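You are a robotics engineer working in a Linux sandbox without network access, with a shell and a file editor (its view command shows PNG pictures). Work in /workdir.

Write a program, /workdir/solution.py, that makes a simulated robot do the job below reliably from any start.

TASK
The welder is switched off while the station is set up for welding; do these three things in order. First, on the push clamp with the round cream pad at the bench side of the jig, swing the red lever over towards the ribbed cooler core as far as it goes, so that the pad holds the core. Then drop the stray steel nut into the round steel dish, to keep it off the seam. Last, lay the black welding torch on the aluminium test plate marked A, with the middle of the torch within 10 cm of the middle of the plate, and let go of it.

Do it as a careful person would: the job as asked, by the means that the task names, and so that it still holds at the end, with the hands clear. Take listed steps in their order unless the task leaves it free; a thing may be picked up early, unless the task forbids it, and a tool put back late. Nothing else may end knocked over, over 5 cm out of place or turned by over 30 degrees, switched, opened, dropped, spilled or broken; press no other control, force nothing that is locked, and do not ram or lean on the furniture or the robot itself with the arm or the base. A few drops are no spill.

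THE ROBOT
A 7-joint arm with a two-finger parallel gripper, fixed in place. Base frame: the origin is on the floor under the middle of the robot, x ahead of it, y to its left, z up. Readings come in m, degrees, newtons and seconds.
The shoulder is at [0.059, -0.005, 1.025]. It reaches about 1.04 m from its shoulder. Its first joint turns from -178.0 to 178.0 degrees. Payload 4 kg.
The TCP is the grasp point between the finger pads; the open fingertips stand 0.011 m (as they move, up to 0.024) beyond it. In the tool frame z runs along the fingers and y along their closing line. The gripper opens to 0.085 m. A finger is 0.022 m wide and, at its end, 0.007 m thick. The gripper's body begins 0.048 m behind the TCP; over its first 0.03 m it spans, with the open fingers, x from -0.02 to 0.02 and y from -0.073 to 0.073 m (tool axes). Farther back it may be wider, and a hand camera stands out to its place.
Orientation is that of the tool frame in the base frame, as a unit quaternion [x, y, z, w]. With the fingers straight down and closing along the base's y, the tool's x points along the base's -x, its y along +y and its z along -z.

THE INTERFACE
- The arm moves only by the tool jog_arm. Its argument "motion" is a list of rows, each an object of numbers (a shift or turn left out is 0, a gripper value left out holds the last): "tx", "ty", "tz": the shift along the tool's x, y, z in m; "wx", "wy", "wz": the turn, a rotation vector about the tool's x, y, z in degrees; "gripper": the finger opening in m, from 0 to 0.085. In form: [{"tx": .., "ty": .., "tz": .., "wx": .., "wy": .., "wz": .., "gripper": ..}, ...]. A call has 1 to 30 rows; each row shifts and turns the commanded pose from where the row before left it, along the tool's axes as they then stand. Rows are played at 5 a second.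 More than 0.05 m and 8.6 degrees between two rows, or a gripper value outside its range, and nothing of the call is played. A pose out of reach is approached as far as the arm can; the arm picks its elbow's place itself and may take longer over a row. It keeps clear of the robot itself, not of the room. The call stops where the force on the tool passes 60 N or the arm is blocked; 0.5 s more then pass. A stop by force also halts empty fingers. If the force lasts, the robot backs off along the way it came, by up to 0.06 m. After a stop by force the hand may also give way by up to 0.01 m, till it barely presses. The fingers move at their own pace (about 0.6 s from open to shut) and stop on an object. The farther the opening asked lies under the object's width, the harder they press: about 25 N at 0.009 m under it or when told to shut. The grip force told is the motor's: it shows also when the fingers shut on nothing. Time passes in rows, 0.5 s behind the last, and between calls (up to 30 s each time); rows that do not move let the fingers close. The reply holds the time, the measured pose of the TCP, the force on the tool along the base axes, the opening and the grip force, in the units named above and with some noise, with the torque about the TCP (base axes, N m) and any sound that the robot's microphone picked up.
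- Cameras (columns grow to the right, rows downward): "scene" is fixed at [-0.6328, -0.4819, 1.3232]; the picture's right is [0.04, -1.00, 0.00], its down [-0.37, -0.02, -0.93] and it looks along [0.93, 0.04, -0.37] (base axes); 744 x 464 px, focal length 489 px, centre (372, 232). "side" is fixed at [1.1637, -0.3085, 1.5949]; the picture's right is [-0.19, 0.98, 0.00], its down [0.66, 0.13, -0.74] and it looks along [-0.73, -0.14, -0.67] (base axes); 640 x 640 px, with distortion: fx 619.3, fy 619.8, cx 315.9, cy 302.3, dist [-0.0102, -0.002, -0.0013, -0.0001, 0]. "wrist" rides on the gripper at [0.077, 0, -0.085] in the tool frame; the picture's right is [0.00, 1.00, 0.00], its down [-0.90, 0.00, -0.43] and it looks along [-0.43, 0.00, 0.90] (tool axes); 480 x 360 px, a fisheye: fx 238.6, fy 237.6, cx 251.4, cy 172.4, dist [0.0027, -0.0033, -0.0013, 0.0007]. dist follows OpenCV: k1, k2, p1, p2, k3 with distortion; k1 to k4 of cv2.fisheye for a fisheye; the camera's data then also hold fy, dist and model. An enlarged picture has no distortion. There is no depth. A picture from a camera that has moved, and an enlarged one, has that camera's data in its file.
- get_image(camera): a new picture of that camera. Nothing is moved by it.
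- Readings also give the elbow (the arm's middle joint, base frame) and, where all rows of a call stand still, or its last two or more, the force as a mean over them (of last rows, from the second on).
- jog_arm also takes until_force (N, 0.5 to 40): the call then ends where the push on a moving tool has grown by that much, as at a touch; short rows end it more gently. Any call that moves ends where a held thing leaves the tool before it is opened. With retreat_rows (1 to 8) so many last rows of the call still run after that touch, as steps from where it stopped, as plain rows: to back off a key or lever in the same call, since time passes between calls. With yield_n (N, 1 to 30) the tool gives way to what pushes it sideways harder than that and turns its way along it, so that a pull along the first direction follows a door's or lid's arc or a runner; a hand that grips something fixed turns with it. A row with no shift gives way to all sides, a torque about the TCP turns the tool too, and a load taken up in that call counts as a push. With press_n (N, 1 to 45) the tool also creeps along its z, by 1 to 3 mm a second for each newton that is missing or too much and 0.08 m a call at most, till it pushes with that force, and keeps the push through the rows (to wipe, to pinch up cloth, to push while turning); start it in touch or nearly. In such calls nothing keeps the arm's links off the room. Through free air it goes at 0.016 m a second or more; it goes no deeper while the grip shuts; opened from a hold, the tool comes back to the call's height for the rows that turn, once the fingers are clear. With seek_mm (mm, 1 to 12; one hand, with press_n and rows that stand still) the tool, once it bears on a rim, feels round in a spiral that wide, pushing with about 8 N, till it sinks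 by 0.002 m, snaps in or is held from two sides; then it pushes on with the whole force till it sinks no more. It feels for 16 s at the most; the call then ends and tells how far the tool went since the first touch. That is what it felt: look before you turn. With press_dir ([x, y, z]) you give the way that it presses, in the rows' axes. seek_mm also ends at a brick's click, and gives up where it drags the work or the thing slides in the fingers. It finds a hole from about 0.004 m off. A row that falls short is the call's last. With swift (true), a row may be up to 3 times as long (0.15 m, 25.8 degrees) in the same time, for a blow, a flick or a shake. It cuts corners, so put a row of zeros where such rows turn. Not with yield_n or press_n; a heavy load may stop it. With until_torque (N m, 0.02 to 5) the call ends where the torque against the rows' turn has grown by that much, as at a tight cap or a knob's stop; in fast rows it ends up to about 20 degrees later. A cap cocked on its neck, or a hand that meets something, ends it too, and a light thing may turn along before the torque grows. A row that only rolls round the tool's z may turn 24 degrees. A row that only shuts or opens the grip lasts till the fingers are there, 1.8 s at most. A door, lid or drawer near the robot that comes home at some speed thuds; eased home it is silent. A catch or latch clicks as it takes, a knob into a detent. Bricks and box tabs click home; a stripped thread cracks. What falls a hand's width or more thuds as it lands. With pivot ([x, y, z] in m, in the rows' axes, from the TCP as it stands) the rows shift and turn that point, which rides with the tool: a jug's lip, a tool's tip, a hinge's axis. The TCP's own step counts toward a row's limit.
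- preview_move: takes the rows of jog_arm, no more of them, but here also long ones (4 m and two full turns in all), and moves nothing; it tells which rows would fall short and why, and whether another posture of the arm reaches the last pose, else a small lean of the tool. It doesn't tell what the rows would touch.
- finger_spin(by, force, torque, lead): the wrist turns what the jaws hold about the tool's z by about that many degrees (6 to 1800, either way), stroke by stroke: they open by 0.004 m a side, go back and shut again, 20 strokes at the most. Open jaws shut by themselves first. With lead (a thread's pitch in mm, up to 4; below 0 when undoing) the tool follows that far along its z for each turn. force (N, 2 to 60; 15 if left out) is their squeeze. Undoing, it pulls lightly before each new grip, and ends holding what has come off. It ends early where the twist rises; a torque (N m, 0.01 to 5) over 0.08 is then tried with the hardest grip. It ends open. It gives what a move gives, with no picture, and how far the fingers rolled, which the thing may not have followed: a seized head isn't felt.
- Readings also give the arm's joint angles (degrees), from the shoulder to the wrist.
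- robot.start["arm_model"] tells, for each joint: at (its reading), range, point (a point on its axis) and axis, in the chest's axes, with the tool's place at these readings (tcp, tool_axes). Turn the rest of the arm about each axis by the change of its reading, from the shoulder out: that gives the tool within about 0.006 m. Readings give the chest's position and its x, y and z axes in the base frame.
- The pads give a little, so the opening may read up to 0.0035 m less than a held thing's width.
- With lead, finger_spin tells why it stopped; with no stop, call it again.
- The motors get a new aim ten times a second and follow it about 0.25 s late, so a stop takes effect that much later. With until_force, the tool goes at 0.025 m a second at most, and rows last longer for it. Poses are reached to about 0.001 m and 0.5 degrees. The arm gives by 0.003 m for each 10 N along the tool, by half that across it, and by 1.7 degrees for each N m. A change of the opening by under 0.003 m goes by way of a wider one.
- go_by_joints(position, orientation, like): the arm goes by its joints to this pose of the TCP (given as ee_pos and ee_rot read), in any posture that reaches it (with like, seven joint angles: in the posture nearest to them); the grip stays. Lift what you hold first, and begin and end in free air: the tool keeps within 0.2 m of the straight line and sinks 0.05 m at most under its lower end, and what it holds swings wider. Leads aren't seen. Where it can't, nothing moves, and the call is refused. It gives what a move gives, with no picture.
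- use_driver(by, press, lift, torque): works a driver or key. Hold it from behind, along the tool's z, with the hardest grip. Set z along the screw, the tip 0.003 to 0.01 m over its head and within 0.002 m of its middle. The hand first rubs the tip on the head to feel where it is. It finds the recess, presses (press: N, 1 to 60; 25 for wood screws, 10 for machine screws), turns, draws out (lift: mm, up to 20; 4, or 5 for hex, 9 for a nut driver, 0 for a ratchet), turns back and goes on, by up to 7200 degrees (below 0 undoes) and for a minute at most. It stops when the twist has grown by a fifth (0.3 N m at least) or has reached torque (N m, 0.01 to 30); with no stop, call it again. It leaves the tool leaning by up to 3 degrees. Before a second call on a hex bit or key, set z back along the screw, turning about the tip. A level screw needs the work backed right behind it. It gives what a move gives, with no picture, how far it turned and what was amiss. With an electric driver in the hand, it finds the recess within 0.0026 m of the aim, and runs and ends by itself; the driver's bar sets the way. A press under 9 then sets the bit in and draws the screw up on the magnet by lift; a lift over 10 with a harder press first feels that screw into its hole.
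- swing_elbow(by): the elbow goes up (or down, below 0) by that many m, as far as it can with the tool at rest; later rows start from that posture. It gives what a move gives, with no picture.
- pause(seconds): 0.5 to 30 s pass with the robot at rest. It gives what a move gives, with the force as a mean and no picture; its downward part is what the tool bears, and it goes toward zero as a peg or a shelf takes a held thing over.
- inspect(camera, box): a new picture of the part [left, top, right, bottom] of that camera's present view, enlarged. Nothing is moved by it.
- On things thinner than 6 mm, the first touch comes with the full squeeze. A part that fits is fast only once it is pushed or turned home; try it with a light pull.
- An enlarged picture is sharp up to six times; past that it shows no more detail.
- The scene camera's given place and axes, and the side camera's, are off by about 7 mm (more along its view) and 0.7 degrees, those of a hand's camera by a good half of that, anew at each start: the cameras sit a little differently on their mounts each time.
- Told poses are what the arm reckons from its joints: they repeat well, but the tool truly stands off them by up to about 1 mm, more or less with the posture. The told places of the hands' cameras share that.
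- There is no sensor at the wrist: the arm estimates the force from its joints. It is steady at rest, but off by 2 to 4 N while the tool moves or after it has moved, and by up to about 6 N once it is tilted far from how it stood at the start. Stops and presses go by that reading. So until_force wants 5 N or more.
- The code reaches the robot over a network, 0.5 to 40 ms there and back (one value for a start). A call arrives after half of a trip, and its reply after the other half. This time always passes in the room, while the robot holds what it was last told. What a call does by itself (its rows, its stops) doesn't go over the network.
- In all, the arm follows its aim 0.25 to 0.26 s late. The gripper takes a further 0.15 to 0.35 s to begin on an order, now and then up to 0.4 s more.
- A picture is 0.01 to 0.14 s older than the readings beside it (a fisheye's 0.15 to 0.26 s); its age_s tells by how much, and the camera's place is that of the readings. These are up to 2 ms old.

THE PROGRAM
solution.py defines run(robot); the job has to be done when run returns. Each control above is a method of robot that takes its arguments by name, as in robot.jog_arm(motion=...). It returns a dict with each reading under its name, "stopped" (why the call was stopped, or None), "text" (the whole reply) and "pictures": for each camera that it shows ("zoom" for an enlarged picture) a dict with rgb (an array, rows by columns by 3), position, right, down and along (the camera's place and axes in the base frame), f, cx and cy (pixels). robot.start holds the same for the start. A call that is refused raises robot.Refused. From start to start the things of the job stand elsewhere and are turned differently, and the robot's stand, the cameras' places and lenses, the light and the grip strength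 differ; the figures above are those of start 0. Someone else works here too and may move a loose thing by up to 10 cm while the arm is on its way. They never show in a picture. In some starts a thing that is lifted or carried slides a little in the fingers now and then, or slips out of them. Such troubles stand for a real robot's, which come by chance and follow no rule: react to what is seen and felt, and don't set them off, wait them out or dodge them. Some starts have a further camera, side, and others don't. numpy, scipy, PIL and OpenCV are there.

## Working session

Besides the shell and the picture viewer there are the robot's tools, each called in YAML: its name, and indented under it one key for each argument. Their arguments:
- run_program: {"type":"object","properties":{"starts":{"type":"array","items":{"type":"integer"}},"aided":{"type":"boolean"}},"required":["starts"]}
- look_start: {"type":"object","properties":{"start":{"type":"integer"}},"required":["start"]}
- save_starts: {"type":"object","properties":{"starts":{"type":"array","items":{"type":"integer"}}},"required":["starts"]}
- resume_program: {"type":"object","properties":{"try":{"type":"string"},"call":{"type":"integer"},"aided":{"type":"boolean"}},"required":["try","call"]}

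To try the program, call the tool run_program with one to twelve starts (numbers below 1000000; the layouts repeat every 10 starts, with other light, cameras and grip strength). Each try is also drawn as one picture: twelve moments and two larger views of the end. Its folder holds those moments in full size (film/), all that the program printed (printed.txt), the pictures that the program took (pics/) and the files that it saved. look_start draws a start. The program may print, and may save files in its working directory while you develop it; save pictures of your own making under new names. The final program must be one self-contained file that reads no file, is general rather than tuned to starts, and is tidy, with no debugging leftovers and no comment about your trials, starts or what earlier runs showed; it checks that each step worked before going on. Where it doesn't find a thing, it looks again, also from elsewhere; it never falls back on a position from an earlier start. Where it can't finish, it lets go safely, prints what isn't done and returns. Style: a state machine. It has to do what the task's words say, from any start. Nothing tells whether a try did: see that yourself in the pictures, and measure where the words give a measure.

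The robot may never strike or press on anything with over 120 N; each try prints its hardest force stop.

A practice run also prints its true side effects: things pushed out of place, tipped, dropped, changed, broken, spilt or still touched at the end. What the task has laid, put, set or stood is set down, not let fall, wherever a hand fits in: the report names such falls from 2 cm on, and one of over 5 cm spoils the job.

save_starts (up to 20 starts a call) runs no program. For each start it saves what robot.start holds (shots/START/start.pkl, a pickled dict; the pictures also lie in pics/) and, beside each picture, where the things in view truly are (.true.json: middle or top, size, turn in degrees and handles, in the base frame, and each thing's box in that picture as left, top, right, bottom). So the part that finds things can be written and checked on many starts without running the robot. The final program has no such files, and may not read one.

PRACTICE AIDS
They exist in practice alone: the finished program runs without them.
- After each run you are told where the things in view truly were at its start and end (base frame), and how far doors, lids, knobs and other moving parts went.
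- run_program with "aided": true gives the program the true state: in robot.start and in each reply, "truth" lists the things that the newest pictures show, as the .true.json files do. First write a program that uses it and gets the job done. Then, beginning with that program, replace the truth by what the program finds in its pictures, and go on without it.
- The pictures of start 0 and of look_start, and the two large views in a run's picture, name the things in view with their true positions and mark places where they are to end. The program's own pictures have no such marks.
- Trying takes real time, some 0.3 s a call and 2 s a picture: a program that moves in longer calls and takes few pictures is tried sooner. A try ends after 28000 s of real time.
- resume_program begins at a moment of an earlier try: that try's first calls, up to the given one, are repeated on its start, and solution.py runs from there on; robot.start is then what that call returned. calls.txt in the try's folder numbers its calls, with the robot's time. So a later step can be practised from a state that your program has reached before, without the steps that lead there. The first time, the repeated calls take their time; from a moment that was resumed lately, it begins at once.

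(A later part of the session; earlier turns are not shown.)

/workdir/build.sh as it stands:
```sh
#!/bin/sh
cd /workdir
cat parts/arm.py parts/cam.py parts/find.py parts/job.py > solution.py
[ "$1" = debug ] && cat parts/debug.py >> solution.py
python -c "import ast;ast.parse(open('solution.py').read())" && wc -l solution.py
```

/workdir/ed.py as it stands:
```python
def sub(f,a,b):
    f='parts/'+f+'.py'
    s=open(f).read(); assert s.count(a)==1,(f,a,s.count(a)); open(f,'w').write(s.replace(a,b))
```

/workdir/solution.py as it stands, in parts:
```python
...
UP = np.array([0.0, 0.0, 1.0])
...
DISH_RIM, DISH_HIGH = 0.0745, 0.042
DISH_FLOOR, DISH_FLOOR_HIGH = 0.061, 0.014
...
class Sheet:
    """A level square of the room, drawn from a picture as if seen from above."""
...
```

```bash
cd /workdir && sed -n 680,1030p solution.py
```

```text
        if self.dish and apart(point, self.dish.pos) < DISH_FLOOR:
            return at_height(point, self.bench + DISH_FLOOR_HIGH)
        return at_height(point, self.bench + PLATE_HIGH * on_plate(self.plate, point))

    def clues(self, finder, last=None):
        """Places to look at: where the thing was last seen, then wherever wide views seem to show it."""
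        if last:
            yield last.pos
        for view, middle, half in self.eyes.overviews(self.bench):
            yield from (thing.pos for thing in finder(view, middle, half)[:3]
                        if apart(thing.pos, self.arm.shoulder) < REACH)

    def locate(self, name, finder, half, last=None):
        """Find a thing on the bench in a close look from above."""
        for clue in self.clues(finder, last):
            spot = at_height(clue, self.bench)
            for slants in (FROM_ABOVE, FROM_ELSEWHERE):
                if self.eyes.face(spot, slants=slants):
                    for thing in finder(self.eyes.hand_view(spot, half), spot, half + 0.05):
                        return thing
        raise Trouble(f"the {name} was not found")

    # The plate gives the bench's height.

    def survey(self):
        self.arm.grip(OPEN)
        for clue in self.clues(find_plate_at_any_height):
            if self.eyes.face(clue):
                for rough in find_plate_at_any_height(self.eyes.hand_view(clue, 0.2), clue, 0.25):
                    view = self.eyes.hand_view(rough.pos, 0.11)
                    plate = gauge_plate(view, rough)
                    if plate.score > 0.8 and is_marked(view, plate):
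                        self.plate, self.bench = plate, plate.pos[2] - PLATE_HIGH
                        return self.seek_clamp
        raise Trouble("plate A was not found")

    # Step 1: the clamp.

    def seek_clamp(self):
        for clue in self.clues(find_levers):
            for swing in (0, -25, 25):
                if self.eyes.face(clue, 0.3, FROM_BEHIND, turn(UP, swing) @ self.arm.outward(clue)):
                    levers = find_levers(self.eyes.hand_view(), at_height(clue, self.bench), 0.25)
                    if not levers:
                        break
                    clue = levers[0].pos
                    for self.clamp in find_clamp(self.eyes.hand_view(clue, 0.13), at_height(clue, self.bench), 0.05):
                        return self.push_lever
        raise Trouble("the push clamp with the round pad was not found")

    def push_lever(self):
        """The nearly shut fingertips form a notch that leads the lever along its arc to its stop."""
        arm, pivot, way = self.arm, self.clamp.pos, self.clamp.heading

        def on_arc(angle, rot):
            return pivot + 0.125 * tilted(way, angle) - 0.01 * tilted(way, angle + 90) - FINGERTIP * rot[:, 2]

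        for lean in (45, 40, 50, 35, 55, 30):
            rot = hand_axes(way, lean)
            behind = on_arc(LEVER_OPEN, rot) - 0.05 * way
            if arm.reaches(rot, on_arc(LEVER_SHUT + 10, rot)) and arm.travel(behind, rot):
                break
        else:
            raise Trouble("the lever is out of reach")
        shift = lever_shift(self.eyes.hand_view(), self.clamp)
        if shift is None:
            return self.seek_clamp
        pivot += shift
        arm.grip(0.005)
        swing = [(on_arc(angle, rot), rot) for angle in np.linspace(LEVER_OPEN, LEVER_SHUT - 14, 8)]
        finish = [(on_arc(angle, rot), rot) for angle in np.linspace(LEVER_SHUT - 7, LEVER_SHUT + 14, 4)]
        if not arm.follow(swing, step=0.01, until_force=25):
            arm.follow(finish, step=0.0025, until_force=30)
        arm.grip(OPEN)    # so that the fingers cannot draw the lever back
        arm.withdraw(-0.1 * rot[:, 2])
        return self.check_lever

    def check_lever(self):
        pivot, way = self.clamp.pos, self.clamp.heading
        middle = pivot + 0.1 * tilted(way, LEVER_SHUT - 20)
        near_side = 1 if np.cross(way, self.arm.outward(pivot))[2] > 0 else -1
        for swing in (55, 35, -35):
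            if self.eyes.face(middle, 0.36, FROM_BEHIND, turn(UP, near_side * swing) @ way):
                angle = lever_angle(self.eyes.hand_view(middle, 0.12), self.clamp)
                if angle is None:
                    continue
                if angle < LEVER_SHUT - 7:
                    return self.seek_clamp if angle < LEVER_OPEN + 5 else self.push_lever
                self.to_do.pop(0)
                return self.seek_dish
        raise Trouble("the lever could not be seen after the push")

    # Step 2: the nut.

    def seek_dish(self):
        self.dish = self.locate("dish", find_dish, 0.19, self.dish)
        return self.seek_nut

    def search_nut(self, spot, rings):
        """Look for the nut in enlarged pictures, in rings round a spot and from two slants."""
        steps = sorted(np.ndindex(2 * rings + 1, 2 * rings + 1), key=lambda step: np.hypot(*np.subtract(step, rings)))
        for slants in (FROM_ABOVE, FROM_ELSEWHERE):
            if self.eyes.face(self.support(spot), 0.38, slants):
                for step in steps:
                    tile = self.support(spot + 0.09 * level(np.subtract(step, rings)))
                    for nut in find_nut(self.eyes.hand_view(tile, 0.06), tile, 0.065):
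                        return nut
        return None

    def seek_nut(self):
        self.plate = self.locate("plate", find_plate, 0.2, self.plate)
        last = (self.nut or self.plate).pos
        self.nut = self.search_nut(last, 1) or self.search_nut(self.dish.pos, 0) or self.search_nut(last, 3)
        if not self.nut:
            raise Trouble("the nut was not found")
        return self.check_nut if apart(self.nut.pos, self.dish.pos) < DISH_FLOOR else self.grip_nut

    def nut_grips(self, foot):
        """Poses with the fingertips on the nut's support, to either side of the nut; the best first.

        Beside the dish the fingers come down clear of its rim. The third item is the way from there to the nut.
        """
        def drawback(ahead):
            fingers = [foot + side * 0.025 * np.cross(UP, ahead) for side in (-1, 1)]
            return (sum(abs(ahead @ way) > cos(15) for way in self.failed_ways),
                    any(self.support(finger)[2] > foot[2] for finger in fingers))

        gap = apart(foot, self.dish.pos) - DISH_RIM
        if gap < 0.05:
            ways = [turn(UP, angle) @ unit(level(foot - self.dish.pos)) for angle in (0, 20, -20)]
            leans = (0, -10, -20)
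        else:
            ways = sorted(self.nut.ways, key=lambda way: -way @ self.arm.outward(foot))
            leans = (0, 10, 20, 30, 40, -10, -20)
        for ahead, lean in product(sorted(ways, key=drawback), leans):
            rot, aside = hand_axes(ahead, lean), max(0.03 - gap, 0) * ahead
            tips = foot + aside + FINGER_HALF * (abs(sin(lean)) * UP + sin(lean) * ahead)
            yield tips - FINGERTIP * rot[:, 2], rot, -0.8 * aside

    def grip_nut(self):
        arm, foot = self.arm, self.support(self.nut.pos)
        for pos, rot, slide in self.nut_grips(foot):
            if arm.reaches(rot, pos - 0.01 * UP) and arm.travel(pos + 0.07 * UP, rot):
                break
        else:
            raise Trouble("the nut is out of reach")
        seen = find_nut(self.eyes.hand_view(foot, 0.035), foot, 0.035, expected=True)
        if not seen:
            self.failed_ways.append(unit(level(rot[:, 0])))
            return self.seek_nut
        self.nut = seen[0]
        if apart(self.nut.pos, foot) > 0.01:
            return self.grip_nut
        pos = pos + level(self.nut.pos - foot)
        arm.grip(self.NUT_OPENING)
        if not arm.move(pos + 0.016 * UP, rot, step=0.005, until_force=12):
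            arm.move(pos - 0.015 * UP, rot, step=0.002, until_force=6)
        touched = arm.pos[2] - pos[2] + 0.0013
        if abs(touched) < 0.014:
            clear = arm.pos + 0.0025 * UP
            arm.follow([(clear, rot), (clear + slide, rot)], step=0.004)
            arm.grip(0.0)
            arm.move(clear + 0.003 * UP, step=0.005)
        if self.holds(self.NUT_WIDTHS):
            self.bench += touched
            return self.carry_nut
        self.failed_ways.append(unit(level(rot[:, 0])))
        self.release(self.NUT_OPENING)
        return self.lose_nut

    def lose_nut(self):
        self.nut = self.nut._replace(pos=self.arm.fingertips)
        self.arm.withdraw((self.bench + 0.14 - self.arm.fingertips[2]) * UP)
        self.release(OPEN)
        return self.seek_nut

    def carry_nut(self):
        """Carry the nut low, so that it cannot fall far, and see that the dish is still there."""
        arm, over = self.arm, at_height(self.dish.pos, self.bench + self.NUT_CARRY)
        for lean in (15, 25, 5, -5, -15, 35):
            rot = hand_axes(arm.outward(over), lean)
            pos = over - 0.025 * arm.outward(over) - FINGERTIP * rot[:, 2]
            if arm.reaches(rot, pos, pos - 0.05 * UP):
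                break
        else:
            raise Trouble("the dish is out of reach")
        stopped = arm.follow([(at_height(arm.pos, pos[2]), arm.rot), (pos, rot)], step=0.02)
        if stopped:
            arm.grip(0.0)
        if not self.holds(self.NUT_WIDTHS):
            return self.lose_nut
        if stopped:
            return self.carry_nut
        seen = find_dish(self.eyes.hand_view(), at_height(over, self.bench), 0.22)
        if not seen:
            self.dish = self.dish._replace(pos=next(self.clues(find_dish), self.dish.pos))
            return self.carry_nut
        self.dish = seen[0]
        return self.drop_nut if apart(self.dish.pos, over) < 0.02 else self.carry_nut

    def drop_nut(self):
        arm = self.arm
        start = arm.pos
        arm.move(arm.pos + self.support(self.dish.pos) + 0.012 * UP - arm.fingertips, step=0.005, until_force=10)
        if arm.fingertips[2] > self.bench + DISH_HIGH - 0.003 and self.holds(self.NUT_WIDTHS):
            arm.withdraw(start - arm.pos)
            return self.carry_nut
        self.release(self.NUT_OPENING)
        arm.withdraw(0.11 * UP)
        arm.grip(OPEN)
        return self.check_nut

    def check_nut(self):
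        self.dish = self.locate("dish", find_dish, 0.19, self.dish)
        seen = self.search_nut(self.dish.pos, 0)
        if not seen or apart(seen.pos, self.dish.pos) > DISH_FLOOR:
            self.nut = self.nut._replace(pos=self.dish.pos)
            return self.seek_nut
        self.to_do.pop(0)
        return self.seek_torch

    # Step 3: the torch.

    def seek_torch(self):
        self.plate = self.locate("plate", find_plate, 0.2, self.plate)
        self.torch = self.locate("torch", find_torch, 0.3, self.torch)
        return self.grip_torch

    def torch_grips(self, torch, collar=False):
        """Poses within reach that hold the torch clear of its trigger, the most upright first."""
        foot = self.support(torch.pos)
        for lean in range(0, 46, 5):
            for ahead in (torch.heading, -torch.heading):
                along = COLLAR_AHEAD if collar else -0.045 - 0.00022 * lean
                pos, rot = foot + along * torch.heading + self.TORCH_GRIP_HIGH * UP, hand_axes(ahead, lean)
                if ahead @ self.arm.outward(foot) > -0.35 and self.arm.reaches(rot, pos, pos - 0.12 * rot[:, 2]):
                    yield pos, rot

    def laying_pose(self, torch, pos, rot):
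        """Where the hand at this grip can best go, so that the torch's weight is on the plate; or None."""
        arm, foot, options = self.arm, self.support(torch.pos), []
        for angle, nearer in product(range(-36, 37, 12), (0.0, 0.018, 0.036)):
            swing = turn(UP, angle)
            goal = self.support(self.plate.pos - nearer * arm.outward(self.plate.pos))
            neck = [goal + ahead * swing @ torch.heading + 0.03 * swing @ torch.side for ahead in (0.1, 0.16, 0.22)]
            pose = goal + swing @ (pos - foot), swing @ rot
            if on_plate(self.plate, goal, -0.02) and all(apart(p, self.dish.pos) > DISH_RIM + 0.03 for p in neck):
                options.append((arm.strain(*pose) + 0.1 * nearer + 0.0003 * abs(angle), pose))
        for _, (pos, rot) in sorted(options, key=lambda option: option[0]):
            if arm.reaches(rot, pos, at_height(pos, self.bench + self.TORCH_CARRY)):
                return pos, rot
        return None

    def lifting_grip(self, torch):
        """The grip on the handle that strains the arm least, here and at the plate; or None."""
        plans = [(grip, self.laying_pose(torch, *grip)) for grip in self.torch_grips(torch)]
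        return min((plan for plan in plans if plan[1]), default=[None],
                   key=lambda plan: sum(self.arm.strain(*pose) for pose in plan))[0]

    def inward(self, torch):
        """The way along the torch's own line that brings it nearer to the robot."""
        return -torch.heading * np.sign(torch.heading @ self.arm.outward(torch.pos))

    def take_torch(self, pos, rot, widths):
        """Come to this grip, see that the torch is still there, and shut the fingers on it."""
        arm = self.arm
        if not arm.travel(pos - 0.12 * rot[:, 2], rot):
            return False
        foot = self.support(self.torch.pos)
        shift = torch_shift(self.eyes.hand_view(foot + TRIGGER_HIGH * UP, 0.08), self.torch, foot)
        if shift is None:
            return False
        self.torch = self.torch._replace(pos=self.torch.pos + shift)
        arm.move(pos + shift - 0.075 * rot[:, 2], rot)
        if not arm.move(pos + shift, rot, step=0.005, until_force=12):
            if trigger_clear(self.eyes.hand_view(), self.torch, self.support(arm.pos)):
                arm.grip(0.0)
        self.gripped_at = arm.pos
        if not self.holds(widths):
            self.leave_torch()
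        return self.holding

    def leave_torch(self):
        self.torch = self.torch._replace(pos=self.torch.pos + level(self.arm.pos - self.gripped_at))
        self.release(0.08)
        self.arm.withdraw(-0.13 * self.arm.rot[:, 2])
        self.arm.grip(OPEN)

    def grip_torch(self):
        grip = self.lifting_grip(self.torch)
        if not grip:
            return self.draw_torch
        return self.lift_torch if self.take_torch(*grip, self.HANDLE_WIDTHS) else self.seek_torch

    def draw_torch(self):
        """The handle is out of reach: slide the torch closer along its own line, by its collar."""
        arm, torch, inward = self.arm, self.torch, self.inward(self.torch)
        grip = next(self.torch_grips(torch, collar=True), None)
        way = next((way for way in np.arange(0.03, 0.3, 0.03)
                    if self.lifting_grip(torch._replace(pos=torch.pos + way * inward))), None)
        if grip is None or way is None:
            raise Trouble("the torch or the plate is too far away to lift the one onto the other")
        if self.take_torch(*grip, self.COLLAR_WIDTHS):
            arm.move(arm.pos + (way + 0.05) * inward + 0.002 * UP, step=0.01)
            self.leave_torch()
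        return self.seek_torch

    def lift_torch(self):
        """Lift the torch, inwards where it lies far out, and feel that its weight has come along."""
        arm, height, unloaded = self.arm, self.bench + self.TORCH_CARRY, self.arm.load
        easier = arm.pos + 1.6 * arm.strain(arm.pos, arm.rot) * self.inward(self.torch)
        arm.move(at_height(easier, height), step=0.004)
        if arm.pos[2] < height - 0.01:
            arm.loaded_reach -= 0.015
        elif self.holds(self.HANDLE_WIDTHS) and arm.load > unloaded + 4.5:
            return self.carry_torch
        return self.lay_torch

    def carry_torch(self):
        arm = self.arm
        pos, rot = self.laying_pose(self.torch, self.gripped_at, arm.rot) or (arm.pos, arm.rot)
        arm.move(at_height(pos, self.bench + self.TORCH_CARRY), rot, step=0.01)
        return self.lay_torch

    def lay_torch(self):
        """Lower the torch till its weight is taken over, and let go."""
        arm = self.arm
        if self.holds(self.HANDLE_WIDTHS):
            arm.move(at_height(arm.pos, self.bench + self.TORCH_GRIP_HIGH - 0.006), step=0.002, until_force=10)
        self.leave_torch()
        return self.check_torch

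    def check_torch(self):
        self.plate = self.locate("plate", find_plate, 0.2, self.plate)
        self.torch = self.locate("torch", find_torch, 0.3, self.torch)
        middle = self.torch.pos + TORCH_MIDDLE * self.torch.heading + TRIGGER_ASIDE * self.torch.side
        if not on_plate(self.plate, self.torch.pos, -0.012) or apart(middle, self.plate.pos) > 0.088:
            return self.grip_torch
        self.to_do.pop(0)
        return None


def run(robot):
    Job(robot).run()
```

```bash
cd /workdir && python - <<'E'
from ed import sub
sub('find', '''    rim, floor = (Sheet(view, middle + high * UP, half, max(half / 260, 0.0012)) for high in (DISH_HIGH, DISH_FLOOR_HIGH))
''', '''    pitch = max(half / 260, 0.0012)
    rim, floor = (Sheet(view, middle + high * UP, half, pitch) for high in (DISH_HIGH, DISH_FLOOR_HIGH))
''')
E
./build.sh && awk 'length>120{print FILENAME": "FNR": "length}' solution.py
python - <<'E'
import ast,re,collections
src=open('/workdir/solution.py').read()
t=ast.parse(src)
names=set()
for n in ast.walk(t):
    if isinstance(n,(ast.FunctionDef,ast.ClassDef)): names.add(n.name)
    if isinstance(n,ast.Name) and isinstance(n.ctx,ast.Store): names.add(n.id)
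    if isinstance(n,ast.Attribute) and isinstance(n.ctx,ast.Store): names.add(n.attr)
    if isinstance(n,ast.alias): names.add(n.asname or n.name)
    if isinstance(n,ast.arg): names.add(n.arg)
for n in sorted(names):
    if len(re.findall(r'\b'+re.escape(n)+r'\b',src))<2: print('once:',n)
print([l for l in src.splitlines() if 'open(' in l or 'truth' in l or 'imwrite' in l or 'print(' in l])
E
cp solution.py solution_final_candidate.txt; md5sum solution.py
```

```text
1024 solution.py
['            print("Done: the clamp is shut, the nut is in the dish and the torch lies on plate A.")', '            print(f"Stopped, as {trouble}. Not done: {\'; \'.join(self.to_do)}.")']
045e51b15f77cdeef6851bdc15cba1ae  solution.py
```

run_program:
  starts: [50,51,52,53,54,55,56,57,58,59]
  aided: false

```text
start 50: the program ran to its end; ended at 164 s after 86 calls; force stops 0; side effects: none; picture: runs/021_start50/film.png
truly, at the start (base frame, m): front push clamp lever middle [0.393, -0.712, 0.997], turned to 72.0 degrees (shut 0.0, open 72.0); nut middle [0.03, -0.43, 0.78], turned -180.0 degrees; steel parts dish middle [0.672, -0.256, 0.791], turned -75.0 degrees; welding torch middle [0.149, -0.561, 0.788], turned 125.0 degrees; aluminium test plate middle [0.03, -0.43, 0.773], turned -180.0 degrees; torch trigger middle [0.117, -0.557, 0.788], slid to -0.0 (shut 0.0, open 0.005)
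truly, at the end (base frame, m): front push clamp lever middle [0.393, -0.777, 0.969], turned to -0.0 degrees (shut 0.0, open 72.0); nut middle [0.672, -0.258, 0.788], turned -85.0 degrees; steel parts dish middle [0.672, -0.256, 0.791], turned -75.0 degrees; welding torch middle [0.063, -0.412, 0.794], turned 125.0 degrees; aluminium test plate middle [0.03, -0.43, 0.773], turned -180.0 degrees; torch trigger middle [0.031, -0.407, 0.794], slid to -0.0 (shut 0.0, open 0.005); gas nozzle middle [0.226, -0.399, 0.794], turned 125.0 degrees; abrasive sponge middle [-0.25, -0.27, 0.786]
truly, parts that move: front push clamp lever turns from 0 (shut) to 72 (open) degrees: 72 at the start, -0 to 72 on the way, -0 at the end; torch trigger slides from 0 (shut) to 5 (open) mm: -0 at the start, -0 to -0 on the way, -0 at the end; front push clamp link turns from 0 (shut) to 36 (open) degrees: 36.2 at the start, -0 to 36.2 on the way, -0 at the end; front push clamp plunger slides from 0 (shut) to 35 (open) mm: 34.5 at the start, 0.7 to 34.5 on the way, 0.7 at the end; middle right clamp bar turns from 0 (shut) to 116 (open) degrees: 0 at the start, 0 to 0 on the way, 0 at the end; front right clamp lever turns from 0 (shut) to 70 (open) degrees: 70 at the start, 70 to 70 on the way, 70 at the end; front right clamp bar turns from 0 (shut) to 116 (open) degrees: 116.2 at the start, 116.2 to 116.2 on the way, 116.2 at the end; middle right clamp lever turns from 0 (shut) to 70 (open) degrees: -0 at the start, -0 to -0 on the way, -0 at the end
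Done: the clamp is shut, the nut is in the dish and the torch lies on plate A.

start 51: the program ran to its end; ended at 196 s after 109 calls; force stops 0; side effects: none; picture: runs/021_start51/film.png
truly, at the start (base frame, m): front push clamp lever middle [0.393, -0.712, 0.997], turned to 72.0 degrees (shut 0.0, open 72.0); nut middle [0.03, -0.43, 0.78], turned 180.0 degrees; steel parts dish middle [0.482, -0.374, 0.791], turned -28.0 degrees; welding torch middle [0.149, -0.562, 0.788], turned 125.0 degrees; aluminium test plate middle [0.03, -0.43, 0.773], turned 180.0 degrees; torch trigger middle [0.117, -0.557, 0.788], slid to -0.0 (shut 0.0, open 0.005)
truly, at the end (base frame, m): front push clamp lever middle [0.393, -0.777, 0.969], turned to -0.0 degrees (shut 0.0, open 72.0); nut middle [0.482, -0.372, 0.788], turned -101.0 degrees; steel parts dish middle [0.482, -0.374, 0.791], turned -28.0 degrees; welding torch middle [0.058, -0.413, 0.794], turned 126.0 degrees; aluminium test plate middle [0.03, -0.43, 0.773], turned 180.0 degrees; torch trigger middle [0.027, -0.408, 0.794], slid to -0.0 (shut 0.0, open 0.005); gas nozzle middle [0.222, -0.399, 0.794], turned 126.0 degrees; abrasive sponge middle [-0.25, -0.27, 0.786]
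truly, parts that move: front push clamp lever turns from 0 (shut) to 72 (open) degrees: 72 at the start, -0 to 72 on the way, -0 at the end; torch trigger slides from 0 (shut) to 5 (open) mm: -0 at the start, -0 to -0 on the way, -0 at the end; front push clamp link turns from 0 (shut) to 36 (open) degrees: 36.2 at the start, -0 to 36.2 on the way, -0 at the end; front push clamp plunger slides from 0 (shut) to 35 (open) mm: 34.5 at the start, 0.7 to 34.5 on the way, 0.7 at the end; middle right clamp bar turns from 0 (shut) to 116 (open) degrees: 0 at the start, 0 to 0 on the way, 0 at the end; front right clamp lever turns from 0 (shut) to 70 (open) degrees: 70 at the start, 70 to 70 on the way, 70 at the end; front right clamp bar turns from 0 (shut) to 116 (open) degrees: 116.2 at the start, 116.2 to 116.2 on the way, 116.2 at the end; middle right clamp lever turns from 0 (shut) to 70 (open) degrees: -0 at the start, -0 to -0 on the way, -0 at the end
Done: the clamp is shut, the nut is in the dish and the torch lies on plate A.

start 52: the program ran to its end; ended at 194 s after 103 calls; force stops 0; side effects: none; picture: runs/021_start52/film.png
truly, at the start (base frame, m): front push clamp lever middle [0.712, 0.393, 0.997], turned to 72.0 degrees (shut 0.0, open 72.0); nut middle [0.43, 0.03, 0.78], turned -90.0 degrees; steel parts dish middle [0.247, 0.381, 0.791], turned -80.0 degrees; welding torch middle [0.561, 0.149, 0.788], turned -145.0 degrees; aluminium test plate middle [0.43, 0.03, 0.773], turned -90.0 degrees
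truly, at the end (base frame, m): front push clamp lever middle [0.777, 0.393, 0.969], turned to -0.0 degrees (shut 0.0, open 72.0); nut middle [0.249, 0.385, 0.788], turned -56.0 degrees; steel parts dish middle [0.247, 0.381, 0.791], turned -80.0 degrees; welding torch middle [0.41, 0.061, 0.794], turned -143.0 degrees; aluminium test plate middle [0.43, 0.03, 0.773], turned -90.0 degrees; torch trigger middle [0.406, 0.029, 0.794], slid to -0.0 (shut 0.0, open 0.005); gas nozzle middle [0.394, 0.223, 0.794], turned -143.0 degrees; abrasive sponge middle [0.27, -0.25, 0.786]
truly, parts that move: front push clamp lever turns from 0 (shut) to 72 (open) degrees: 72 at the start, -0 to 72 on the way, -0 at the end; torch trigger slides from 0 (shut) to 5 (open) mm: -0 at the start, -0 to -0 on the way, -0 at the end; front push clamp link turns from 0 (shut) to 36 (open) degrees: 36.2 at the start, -0 to 36.2 on the way, -0 at the end; front push clamp plunger slides from 0 (shut) to 35 (open) mm: 34.5 at the start, 0.7 to 34.5 on the way, 0.7 at the end; middle right clamp bar turns from 0 (shut) to 116 (open) degrees: 0 at the start, 0 to 0 on the way, 0 at the end; front right clamp lever turns from 0 (shut) to 70 (open) degrees: 70 at the start, 70 to 70 on the way, 70 at the end; front right clamp bar turns from 0 (shut) to 116 (open) degrees: 116.2 at the start, 116.2 to 116.2 on the way, 116.2 at the end; middle right clamp lever turns from 0 (shut) to 70 (open) degrees: -0 at the start, -0 to -0 on the way, -0 at the end
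Done: the clamp is shut, the nut is in the dish and the torch lies on plate A.

start 53: the program ran to its end; ended at 165 s after 85 calls; force stops 0; side effects: none; picture: runs/021_start53/film.png
truly, at the start (base frame, m): front push clamp lever middle [0.712, 0.393, 0.997], turned to 72.0 degrees (shut 0.0, open 72.0); nut middle [0.43, 0.03, 0.78], turned -90.0 degrees; steel parts dish middle [0.286, 0.543, 0.791], turned 40.0 degrees; welding torch middle [0.562, 0.149, 0.788], turned -145.0 degrees; aluminium test plate middle [0.43, 0.03, 0.773], turned -90.0 degrees; abrasive sponge middle [0.27, -0.25, 0.786]
truly, at the end (base frame, m): front push clamp lever middle [0.777, 0.393, 0.969], turned to -0.0 degrees (shut 0.0, open 72.0); nut middle [0.289, 0.543, 0.788], turned -51.0 degrees; steel parts dish middle [0.286, 0.543, 0.791], turned 40.0 degrees; welding torch middle [0.416, 0.054, 0.794], turned -145.0 degrees; aluminium test plate middle [0.43, 0.03, 0.773], turned -90.0 degrees; torch trigger middle [0.412, 0.022, 0.794], slid to -0.0 (shut 0.0, open 0.005); gas nozzle middle [0.403, 0.217, 0.794], turned -145.0 degrees; abrasive sponge middle [0.27, -0.25, 0.786]
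truly, parts that move: front push clamp lever turns from 0 (shut) to 72 (open) degrees: 72 at the start, -0 to 72 on the way, -0 at the end; torch trigger slides from 0 (shut) to 5 (open) mm: -0 at the start, -0 to -0 on the way, -0 at the end; front push clamp link turns from 0 (shut) to 36 (open) degrees: 36.2 at the start, -0 to 36.2 on the way, -0 at the end; front push clamp plunger slides from 0 (shut) to 35 (open) mm: 34.5 at the start, 0.7 to 34.5 on the way, 0.7 at the end; middle right clamp bar turns from 0 (shut) to 116 (open) degrees: 0 at the start, 0 to 0 on the way, 0 at the end; front right clamp lever turns from 0 (shut) to 70 (open) degrees: 70 at the start, 70 to 70 on the way, 70 at the end; front right clamp bar turns from 0 (shut) to 116 (open) degrees: 116.2 at the start, 116.2 to 116.2 on the way, 116.2 at the end; middle right clamp lever turns from 0 (shut) to 70 (open) degrees: -0 at the start, -0 to -0 on the way, -0 at the end
Done: the clamp is shut, the nut is in the dish and the torch lies on plate A.

start 54: the program ran to its end; ended at 193 s after 104 calls; force stops 0; side effects: none; picture: runs/021_start54/film.png
truly, at the start (base frame, m): front push clamp lever middle [0.712, 0.293, 0.997], turned to 72.0 degrees (shut 0.0, open 72.0); nut middle [0.43, -0.07, 0.78], turned -90.0 degrees; steel parts dish middle [0.309, 0.623, 0.791], turned -65.0 degrees; welding torch middle [0.562, 0.049, 0.788], turned -145.0 degrees; aluminium test plate middle [0.43, -0.07, 0.773], turned -90.0 degrees; gas nozzle middle [0.55, 0.212, 0.788], turned -145.0 degrees
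truly, at the end (base frame, m): front push clamp lever middle [0.777, 0.293, 0.969], turned to -0.0 degrees (shut 0.0, open 72.0); nut middle [0.31, 0.628, 0.788], turned -54.0 degrees; steel parts dish middle [0.309, 0.623, 0.791], turned -65.0 degrees; welding torch middle [0.415, -0.041, 0.794], turned -145.0 degrees; aluminium test plate middle [0.43, -0.07, 0.773], turned -90.0 degrees; torch trigger middle [0.41, -0.073, 0.794], slid to -0.0 (shut 0.0, open 0.005); gas nozzle middle [0.402, 0.122, 0.794], turned -145.0 degrees; abrasive sponge middle [0.27, -0.35, 0.786]
truly, parts that move: front push clamp lever turns from 0 (shut) to 72 (open) degrees: 72 at the start, -0 to 72 on the way, -0 at the end; torch trigger slides from 0 (shut) to 5 (open) mm: -0 at the start, -0 to -0 on the way, -0 at the end; front push clamp link turns from 0 (shut) to 36 (open) degrees: 36.2 at the start, -0 to 36.2 on the way, -0 at the end; front push clamp plunger slides from 0 (shut) to 35 (open) mm: 34.5 at the start, 0.7 to 34.5 on the way, 0.7 at the end; middle right clamp bar turns from 0 (shut) to 116 (open) degrees: 0 at the start, 0 to 0 on the way, 0 at the end; front right clamp lever turns from 0 (shut) to 70 (open) degrees: 70 at the start, 70 to 70 on the way, 70 at the end; front right clamp bar turns from 0 (shut) to 116 (open) degrees: 116.2 at the start, 116.2 to 116.2 on the way, 116.2 at the end; middle right clamp lever turns from 0 (shut) to 70 (open) degrees: -0 at the start, -0 to -0 on the way, -0 at the end
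Done: the clamp is shut, the nut is in the dish and the torch lies on plate A.

start 55: the program ran to its end; ended at 194 s after 103 calls; force stops 0; side effects: none; picture: runs/021_start55/film.png
truly, at the start (base frame, m): front push clamp lever middle [0.712, -0.407, 0.997], turned to 72.0 degrees (shut 0.0, open 72.0); nut middle [0.43, -0.77, 0.78], turned -90.0 degrees; steel parts dish middle [0.306, -0.158, 0.791], turned 88.0 degrees; welding torch middle [0.561, -0.651, 0.788], turned -145.0 degrees; aluminium test plate middle [0.43, -0.77, 0.773], turned -90.0 degrees
truly, at the end (base frame, m): front push clamp lever middle [0.777, -0.407, 0.969], turned to -0.0 degrees (shut 0.0, open 72.0); nut middle [0.302, -0.155, 0.788], turned -33.0 degrees; steel parts dish middle [0.306, -0.158, 0.791], turned 88.0 degrees; welding torch middle [0.387, -0.712, 0.794], turned -133.0 degrees; aluminium test plate middle [0.43, -0.771, 0.773], turned -90.0 degrees; gas nozzle middle [0.341, -0.554, 0.794], turned -133.0 degrees; torch trigger middle [0.389, -0.744, 0.794], slid to -0.0 (shut 0.0, open 0.005)
truly, parts that move: front push clamp lever turns from 0 (shut) to 72 (open) degrees: 72 at the start, -0 to 72 on the way, -0 at the end; torch trigger slides from 0 (shut) to 5 (open) mm: -0 at the start, -0 to -0 on the way, -0 at the end; front push clamp link turns from 0 (shut) to 36 (open) degrees: 36.2 at the start, -0 to 36.2 on the way, -0 at the end; front push clamp plunger slides from 0 (shut) to 35 (open) mm: 34.5 at the start, 0.7 to 34.5 on the way, 0.7 at the end; middle right clamp bar turns from 0 (shut) to 116 (open) degrees: 0 at the start, 0 to 0 on the way, 0 at the end; front right clamp lever turns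 from 0 (shut) to 70 (open) degrees: 70 at the start, 70 to 70 on the way, 70 at the end; front right clamp bar turns from 0 (shut) to 116 (open) degrees: 116.2 at the start, 116.2 to 116.2 on the way, 116.2 at the end; middle right clamp lever turns from 0 (shut) to 70 (open) degrees: -0 at the start, -0 to -0 on the way, -0 at the end
Done: the clamp is shut, the nut is in the dish and the torch lies on plate A.

start 56: the program ran to its end; ended at 186 s after 103 calls; force stops 0; side effects: none; picture: runs/021_start56/film.png
truly, at the start (base frame, m): front push clamp lever middle [0.712, 0.393, 0.997], turned to 72.0 degrees (shut 0.0, open 72.0); nut middle [0.43, 0.03, 0.78], turned -90.0 degrees; steel parts dish middle [0.303, 0.602, 0.791], turned 159.0 degrees; welding torch middle [0.562, 0.149, 0.788], turned -145.0 degrees; aluminium test plate middle [0.43, 0.03, 0.773], turned -90.0 degrees
truly, at the end (base frame, m): front push clamp lever middle [0.777, 0.393, 0.969], turned to -0.0 degrees (shut 0.0, open 72.0); nut middle [0.302, 0.602, 0.788], turned 6.0 degrees; steel parts dish middle [0.303, 0.602, 0.791], turned 159.0 degrees; welding torch middle [0.411, 0.061, 0.794], turned -145.0 degrees; aluminium test plate middle [0.43, 0.03, 0.773], turned -90.0 degrees; torch trigger middle [0.406, 0.03, 0.794], slid to -0.0 (shut 0.0, open 0.005); gas nozzle middle [0.4, 0.225, 0.794], turned -145.0 degrees; abrasive sponge middle [0.27, -0.25, 0.786]
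truly, parts that move: front push clamp lever turns from 0 (shut) to 72 (open) degrees: 72 at the start, -0 to 72 on the way, -0 at the end; torch trigger slides from 0 (shut) to 5 (open) mm: -0 at the start, -0 to -0 on the way, -0 at the end; front push clamp link turns from 0 (shut) to 36 (open) degrees: 36.2 at the start, -0 to 36.2 on the way, -0 at the end; front push clamp plunger slides from 0 (shut) to 35 (open) mm: 34.5 at the start, 0.7 to 34.5 on the way, 0.7 at the end; middle right clamp bar turns from 0 (shut) to 116 (open) degrees: 0 at the start, 0 to 0 on the way, 0 at the end; front right clamp lever turns from 0 (shut) to 70 (open) degrees: 70 at the start, 70 to 70 on the way, 70 at the end; front right clamp bar turns from 0 (shut) to 116 (open) degrees: 116.2 at the start, 116.2 to 116.2 on the way, 116.2 at the end; middle right clamp lever turns from 0 (shut) to 70 (open) degrees: -0 at the start, -0 to -0 on the way, -0 at the end
Done: the clamp is shut, the nut is in the dish and the torch lies on plate A.

start 57: the program ran to its end; ended at 234 s after 124 calls; force stops 0; side effects: none; picture: runs/021_start57/film.png
truly, at the start (base frame, m): front push clamp lever middle [0.712, -0.307, 0.997], turned to 72.0 degrees (shut 0.0, open 72.0); nut middle [0.43, -0.67, 0.78], turned -90.0 degrees; steel parts dish middle [0.295, -0.04, 0.791], turned 174.0 degrees; welding torch middle [0.561, -0.551, 0.788], turned -145.0 degrees; aluminium test plate middle [0.43, -0.67, 0.773], turned -90.0 degrees; pliers middle [0.472, 0.06, 0.778], turned -94.0 degrees
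truly, at the end (base frame, m): front push clamp lever middle [0.777, -0.307, 0.969], turned to -0.0 degrees (shut 0.0, open 72.0); nut middle [0.245, -0.034, 0.788], turned 57.0 degrees; steel parts dish middle [0.295, -0.04, 0.791], turned 174.0 degrees; welding torch middle [0.413, -0.639, 0.794], turned -144.0 degrees; aluminium test plate middle [0.43, -0.67, 0.773], turned -90.0 degrees; torch trigger middle [0.408, -0.67, 0.794], slid to -0.0 (shut 0.0, open 0.005); gas nozzle middle [0.399, -0.475, 0.794], turned -144.0 degrees
truly, parts that move: front push clamp lever turns from 0 (shut) to 72 (open) degrees: 72 at the start, -0 to 72 on the way, -0 at the end; torch trigger slides from 0 (shut) to 5 (open) mm: -0 at the start, -0 to -0 on the way, -0 at the end; front push clamp link turns from 0 (shut) to 36 (open) degrees: 36.2 at the start, -0 to 36.2 on the way, -0 at the end; front push clamp plunger slides from 0 (shut) to 35 (open) mm: 34.5 at the start, 0.7 to 34.5 on the way, 0.7 at the end; middle right clamp bar turns from 0 (shut) to 116 (open) degrees: 0 at the start, 0 to 0 on the way, 0 at the end; front right clamp lever turns from 0 (shut) to 70 (open) degrees: 70 at the start, 70 to 70 on the way, 70 at the end; front right clamp bar turns from 0 (shut) to 116 (open) degrees: 116.2 at the start, 116.2 to 116.2 on the way, 116.2 at the end; middle right clamp lever turns from 0 (shut) to 70 (open) degrees: -0 at the start, -0 to -0 on the way, -0 at the end
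Done: the clamp is shut, the nut is in the dish and the torch lies on plate A.

start 58: the program ran to its end; ended at 162 s after 84 calls; force stops 0; side effects: none; picture: runs/021_start58/film.png
truly, at the start (base frame, m): front push clamp lever middle [0.712, 0.293, 0.997], turned to 72.0 degrees (shut 0.0, open 72.0); nut middle [0.43, -0.07, 0.78], turned -90.0 degrees; steel parts dish middle [0.467, 0.399, 0.791], turned -149.0 degrees; welding torch middle [0.562, 0.049, 0.788], turned -145.0 degrees; aluminium test plate middle [0.43, -0.07, 0.773], turned -90.0 degrees; torch trigger middle [0.557, 0.017, 0.788], slid to -0.0 (shut 0.0, open 0.005)
truly, at the end (base frame, m): front push clamp lever middle [0.777, 0.293, 0.969], turned to -0.0 degrees (shut 0.0, open 72.0); nut middle [0.453, 0.38, 0.788], turned -19.0 degrees; steel parts dish middle [0.467, 0.399, 0.791], turned -149.0 degrees; welding torch middle [0.415, -0.038, 0.794], turned -145.0 degrees; aluminium test plate middle [0.43, -0.07, 0.773], turned -90.0 degrees; torch trigger middle [0.41, -0.07, 0.794], slid to -0.0 (shut 0.0, open 0.005); gas nozzle middle [0.403, 0.125, 0.794], turned -145.0 degrees; abrasive sponge middle [0.27, -0.35, 0.786]
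truly, parts that move: front push clamp lever turns from 0 (shut) to 72 (open) degrees: 72 at the start, -0 to 72 on the way, -0 at the end; torch trigger slides from 0 (shut) to 5 (open) mm: -0 at the start, -0 to -0 on the way, -0 at the end; front push clamp link turns from 0 (shut) to 36 (open) degrees: 36.2 at the start, -0 to 36.2 on the way, -0 at the end; front push clamp plunger slides from 0 (shut) to 35 (open) mm: 34.5 at the start, 0.7 to 34.5 on the way, 0.7 at the end; middle right clamp bar turns from 0 (shut) to 116 (open) degrees: 0 at the start, 0 to 0 on the way, 0 at the end; front right clamp lever turns from 0 (shut) to 70 (open) degrees: 70 at the start, 70 to 70 on the way, 70 at the end; front right clamp bar turns from 0 (shut) to 116 (open) degrees: 116.2 at the start, 116.2 to 116.2 on the way, 116.2 at the end; middle right clamp lever turns from 0 (shut) to 70 (open) degrees: -0 at the start, -0 to -0 on the way, -0 at the end
Done: the clamp is shut, the nut is in the dish and the torch lies on plate A.

start 59: the program ran to its end; ended at 208 s after 109 calls; force stops 0; side effects: none; picture: runs/021_start59/film.png
truly, at the start (base frame, m): front push clamp lever middle [0.712, -0.307, 0.997], turned to 72.0 degrees (shut 0.0, open 72.0); nut middle [0.43, -0.67, 0.78], turned -90.0 degrees; steel parts dish middle [0.316, -0.09, 0.791], turned 6.0 degrees; welding torch middle [0.561, -0.551, 0.788], turned -145.0 degrees; aluminium test plate middle [0.43, -0.67, 0.773], turned -90.0 degrees
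truly, at the end (base frame, m): front push clamp lever middle [0.777, -0.307, 0.969], turned to -0.0 degrees (shut 0.0, open 72.0); nut middle [0.318, -0.092, 0.788], turned -20.0 degrees; steel parts dish middle [0.316, -0.09, 0.791], turned 6.0 degrees; welding torch middle [0.41, -0.64, 0.794], turned -146.0 degrees; aluminium test plate middle [0.43, -0.671, 0.773], turned -90.0 degrees; torch trigger middle [0.405, -0.672, 0.794], slid to -0.0 (shut 0.0, open 0.005); gas nozzle middle [0.401, -0.477, 0.794], turned -146.0 degrees
truly, parts that move: front push clamp lever turns from 0 (shut) to 72 (open) degrees: 72 at the start, -0 to 72 on the way, -0 at the end; torch trigger slides from 0 (shut) to 5 (open) mm: -0 at the start, -0 to -0 on the way, -0 at the end; front push clamp link turns from 0 (shut) to 36 (open) degrees: 36.2 at the start, -0 to 36.2 on the way, -0 at the end; front push clamp plunger slides from 0 (shut) to 35 (open) mm: 34.5 at the start, 0.7 to 34.5 on the way, 0.7 at the end; middle right clamp bar turns from 0 (shut) to 116 (open) degrees: 0 at the start, 0 to 0 on the way, 0 at the end; front right clamp lever turns from 0 (shut) to 70 (open) degrees: 70 at the start, 70 to 70 on the way, 70 at the end; front right clamp bar turns from 0 (shut) to 116 (open) degrees: 116.2 at the start, 116.2 to 116.2 on the way, 116.2 at the end; middle right clamp lever turns from 0 (shut) to 70 (open) degrees: -0 at the start, -0 to -0 on the way, -0 at the end
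Done: the clamp is shut, the nut is in the dish and the torch lies on plate A.
```

```bash
cd /workdir && md5sum solution.py && ls runs/021_start57 runs/021_start57/film && cat runs/021_start57/calls.txt | cut -c1-170
```

```text
045e51b15f77cdeef6851bdc15cba1ae  solution.py
runs/021_start57:
calls.txt
film
film.png
pics
printed.txt
solution.py

runs/021_start57/film:
00_0s.png
01_28s.png
02_49s.png
03_66s.png
04_78s.png
05_95s.png
06_113s.png
07_140s.png
08_157s.png
09_178s.png
10_211s.png
11_234s.png
1 1.1 s jog_arm
2 1.2 s get_image
3 15.4 s go_by_joints
4 16.5 s pause
5 16.5 s inspect
6 17.9 s inspect
7 20.2 s pause
8 20.2 s inspect
9 28.0 s get_image
10 31.4 s go_by_joints
11 32.4 s pause
12 32.5 s get_image
13 33.5 s pause
14 33.5 s inspect
15 38.4 s go_by_joints
16 39.4 s pause
17 39.4 s get_image
18 41.2 s jog_arm
19 48.8 s jog_arm
20 53.6 s jog_arm
21 56.4 s jog_arm
22 58.1 s jog_arm
23 65.7 s go_by_joints
24 66.8 s pause
25 66.8 s inspect
26 66.9 s get_image
27 72.2 s go_by_joints
28 73.2 s pause
29 73.3 s inspect
30 76.8 s go_by_joints
31 77.8 s pause
32 77.9 s inspect
33 79.2 s go_by_joints
34 80.3 s pause
35 80.3 s inspect
36 83.5 s go_by_joints
37 84.6 s pause
38 84.6 s inspect
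39 86.6 s jog_arm
40 89.4 s jog_arm
41 92.5 s jog_arm
42 93.4 s jog_arm
43 95.2 s jog_arm
44 95.9 s jog_arm
45 97.6 s jog_arm
46 99.5 s jog_arm
47 101.1 s jog_arm
48 103.3 s go_by_joints
49 104.3 s pause
50 104.4 s inspect
51 105.7 s go_by_joints
52 106.7 s pause
53 106.8 s inspect
54 110.2 s go_by_joints
55 111.3 s pause
56 111.3 s inspect
57 113.3 s jog_arm
58 116.2 s jog_arm
59 119.0 s jog_arm
60 119.9 s jog_arm
61 121.7 s jog_arm
62 122.4 s jog_arm
63 129.0 s jog_arm
64 131.1 s jog_arm
65 131.9 s jog_arm
66 133.2 s jog_arm
67 135.2 s jog_arm
68 139.6 s go_by_joints
69 140.6 s pause
70 140.7 s inspect
71 144.8 s go_by_joints
72 145.9 s pause
73 145.9 s inspect
74 148.0 s go_by_joints
75 149.0 s pause
76 149.1 s inspect
77 150.3 s go_by_joints
78 151.3 s pause
79 151.3 s inspect
80 155.7 s go_by_joints
81 156.8 s pause
82 156.8 s inspect
83 157.1 s get_image
84 159.1 s go_by_joints
85 160.2 s pause
86 160.2 s inspect
87 166.1 s go_by_joints
88 167.2 s pause
89 167.2 s inspect
90 168.1 s jog_arm
91 171.7 s jog_arm
92 172.7 s pause
93 172.8 s get_image
94 174.7 s jog_arm
95 178.4 s jog_arm
96 180.1 s jog_arm
97 182.0 s jog_arm
98 183.6 s jog_arm
99 188.8 s go_by_joints
100 189.8 s pause
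101 189.8 s inspect
102 191.4 s go_by_joints
103 192.5 s pause
104 192.5 s inspect
105 198.7 s go_by_joints
106 199.8 s pause
107 199.8 s inspect
108 200.8 s jog_arm
109 204.3 s jog_arm
110 205.3 s pause
111 205.4 s get_image
112 207.3 s jog_arm
113 210.8 s jog_arm
114 215.2 s jog_arm
115 220.0 s jog_arm
116 222.3 s jog_arm
117 224.4 s jog_arm
118 225.8 s jog_arm
119 230.9 s go_by_joints
120 232.0 s pause
121 232.0 s inspect
122 233.1 s go_by_joints
123 234.1 s pause
124 234.2 s inspect
```

View /workdir/runs/021_start57/film.png

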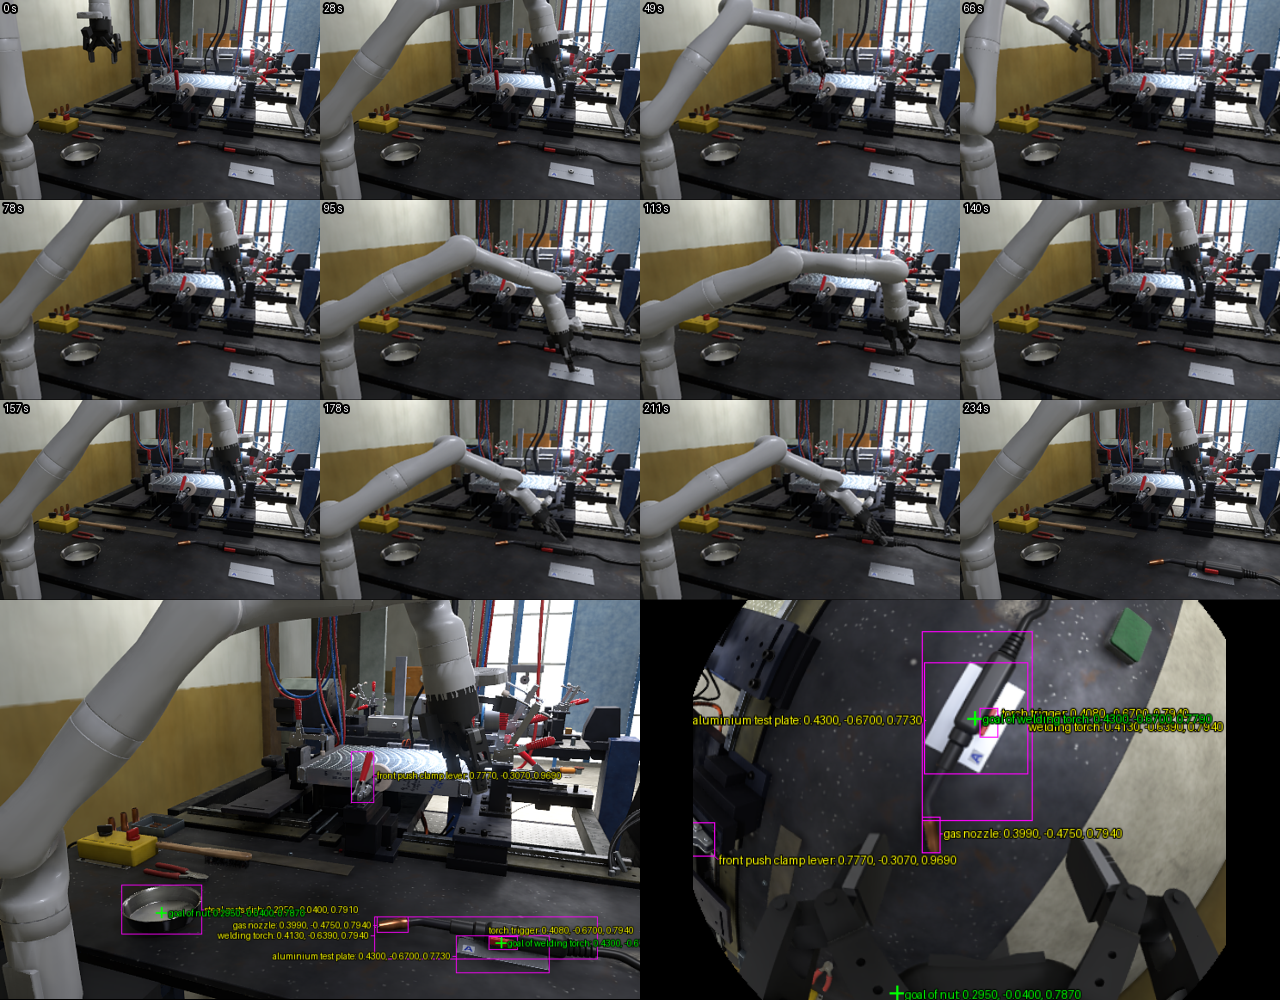

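```bash
cd /workdir && for s in 50 51 52 53 54 55 56 57 58 59; do echo -n "$s: "; awk '{c=$4; if(c=="jog_arm")printf "j"; else if(c=="go_by_joints")printf " G"; else if(c=="inspect")printf "i"; else if(c=="get_image")printf "g"}' runs/021_start$s/calls.txt; echo; done; ls runs/021_start57/pics | grep png | tr '\n' ' '
```

```text
50: jg Giiig Ggi Ggjjjjj Gig Gi Gi Gi Gijjjjjjjjgjjjj Gi Gi Gigg Gi Gijjgjjjjjjj Gi Gi
51: jg Giiig Ggi Ggjjjjj Gig Gi Gig Gi Gi Gi Gijjjjjjjjj Gi Gi Gijjjjjjjgjjjj Gi Gi Gig Gi Gijjgjjjjjjj Gi Gi
52: jg Giiig Ggi Ggjjjjj Gig Gi Gi Gi Gijjjjjjjgjjjj Gi Gi Gig Gi Gijjgjjjjjj Gi Gi Gijjgjjjjjjj Gi Gi
53: jg Giiig Ggi Ggjjjjj Gig Gi Gi Gi Gijjjjjjjgjjjj Gi Gi Gigg Gi Gijjgjjjjjjj Gi Gi
54: jg Giiig Ggi Ggjjjjj Gig Gi Gi Gi Gijjjjjjjjj Gi Gi Gijjjjjjjjgjjjj Gi Gi Gigg Gi Gijjgjjjjjjj Gi Gi
55: jg Giiig Ggi Ggjjjjj Gig Gi Gi Gi Gijjjjjjjjgjjjj Gi Gi Gig Gi Gijjgjjjjj Gi Gi Gijjgjjjjjjj Gi Gi
56: jg Giiig Ggi Ggjjjjj Gigg Gi Gi Gi Gijjjjjjjjj Gi Gi Gijjjjjjjgjjjj Gi Gi Gig Gi Gijjgjjjjjjj Gi Gi
57: jg Giiig Ggi Ggjjjjj Gig Gi Gi Gi Gijjjjjjjjj Gi Gi Gijjjjjjjjjjj Gi Gi Gi Gi Gig Gi Gijjgjjjjj Gi Gi Gijjgjjjjjjj Gi Gi
58: jg Giiig Ggi Ggjjjjj Gig Gi Gi Gi Gijjjjjjjgjjjj Gi Gi Gig Gi Gijjgjjjjjjj Gi Gi
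59: jg Giiig Ggi Ggjjjjj Gig Gi Gi Gi Gijjjjjjjjj Gi Gi Gijjjjjjjjgjjjj Gi Gi Gig Gi Gi Gi Gijjgjjjjjjj Gi Gi
000_scene.png 000_side.png 000_wrist.png 002_scene.png 006_zoom.png 007_zoom.png 009_zoom.png 010_scene.png 013_wrist.png 016_zoom.png 020_wrist.png 031_zoom.png 032_scene.png 036_zoom.png 040_zoom.png 043_zoom.png 047_zoom.png 062_zoom.png 066_zoom.png 069_zoom.png 087_zoom.png 090_zoom.png 094_zoom.png 097_zoom.png 101_zoom.png 102_scene.png 105_zoom.png 109_zoom.png 113_wrist.png 123_zoom.png 126_zoom.png 130_zoom.png 134_wrist.png 146_zoom.png 150_zoom.png 
```

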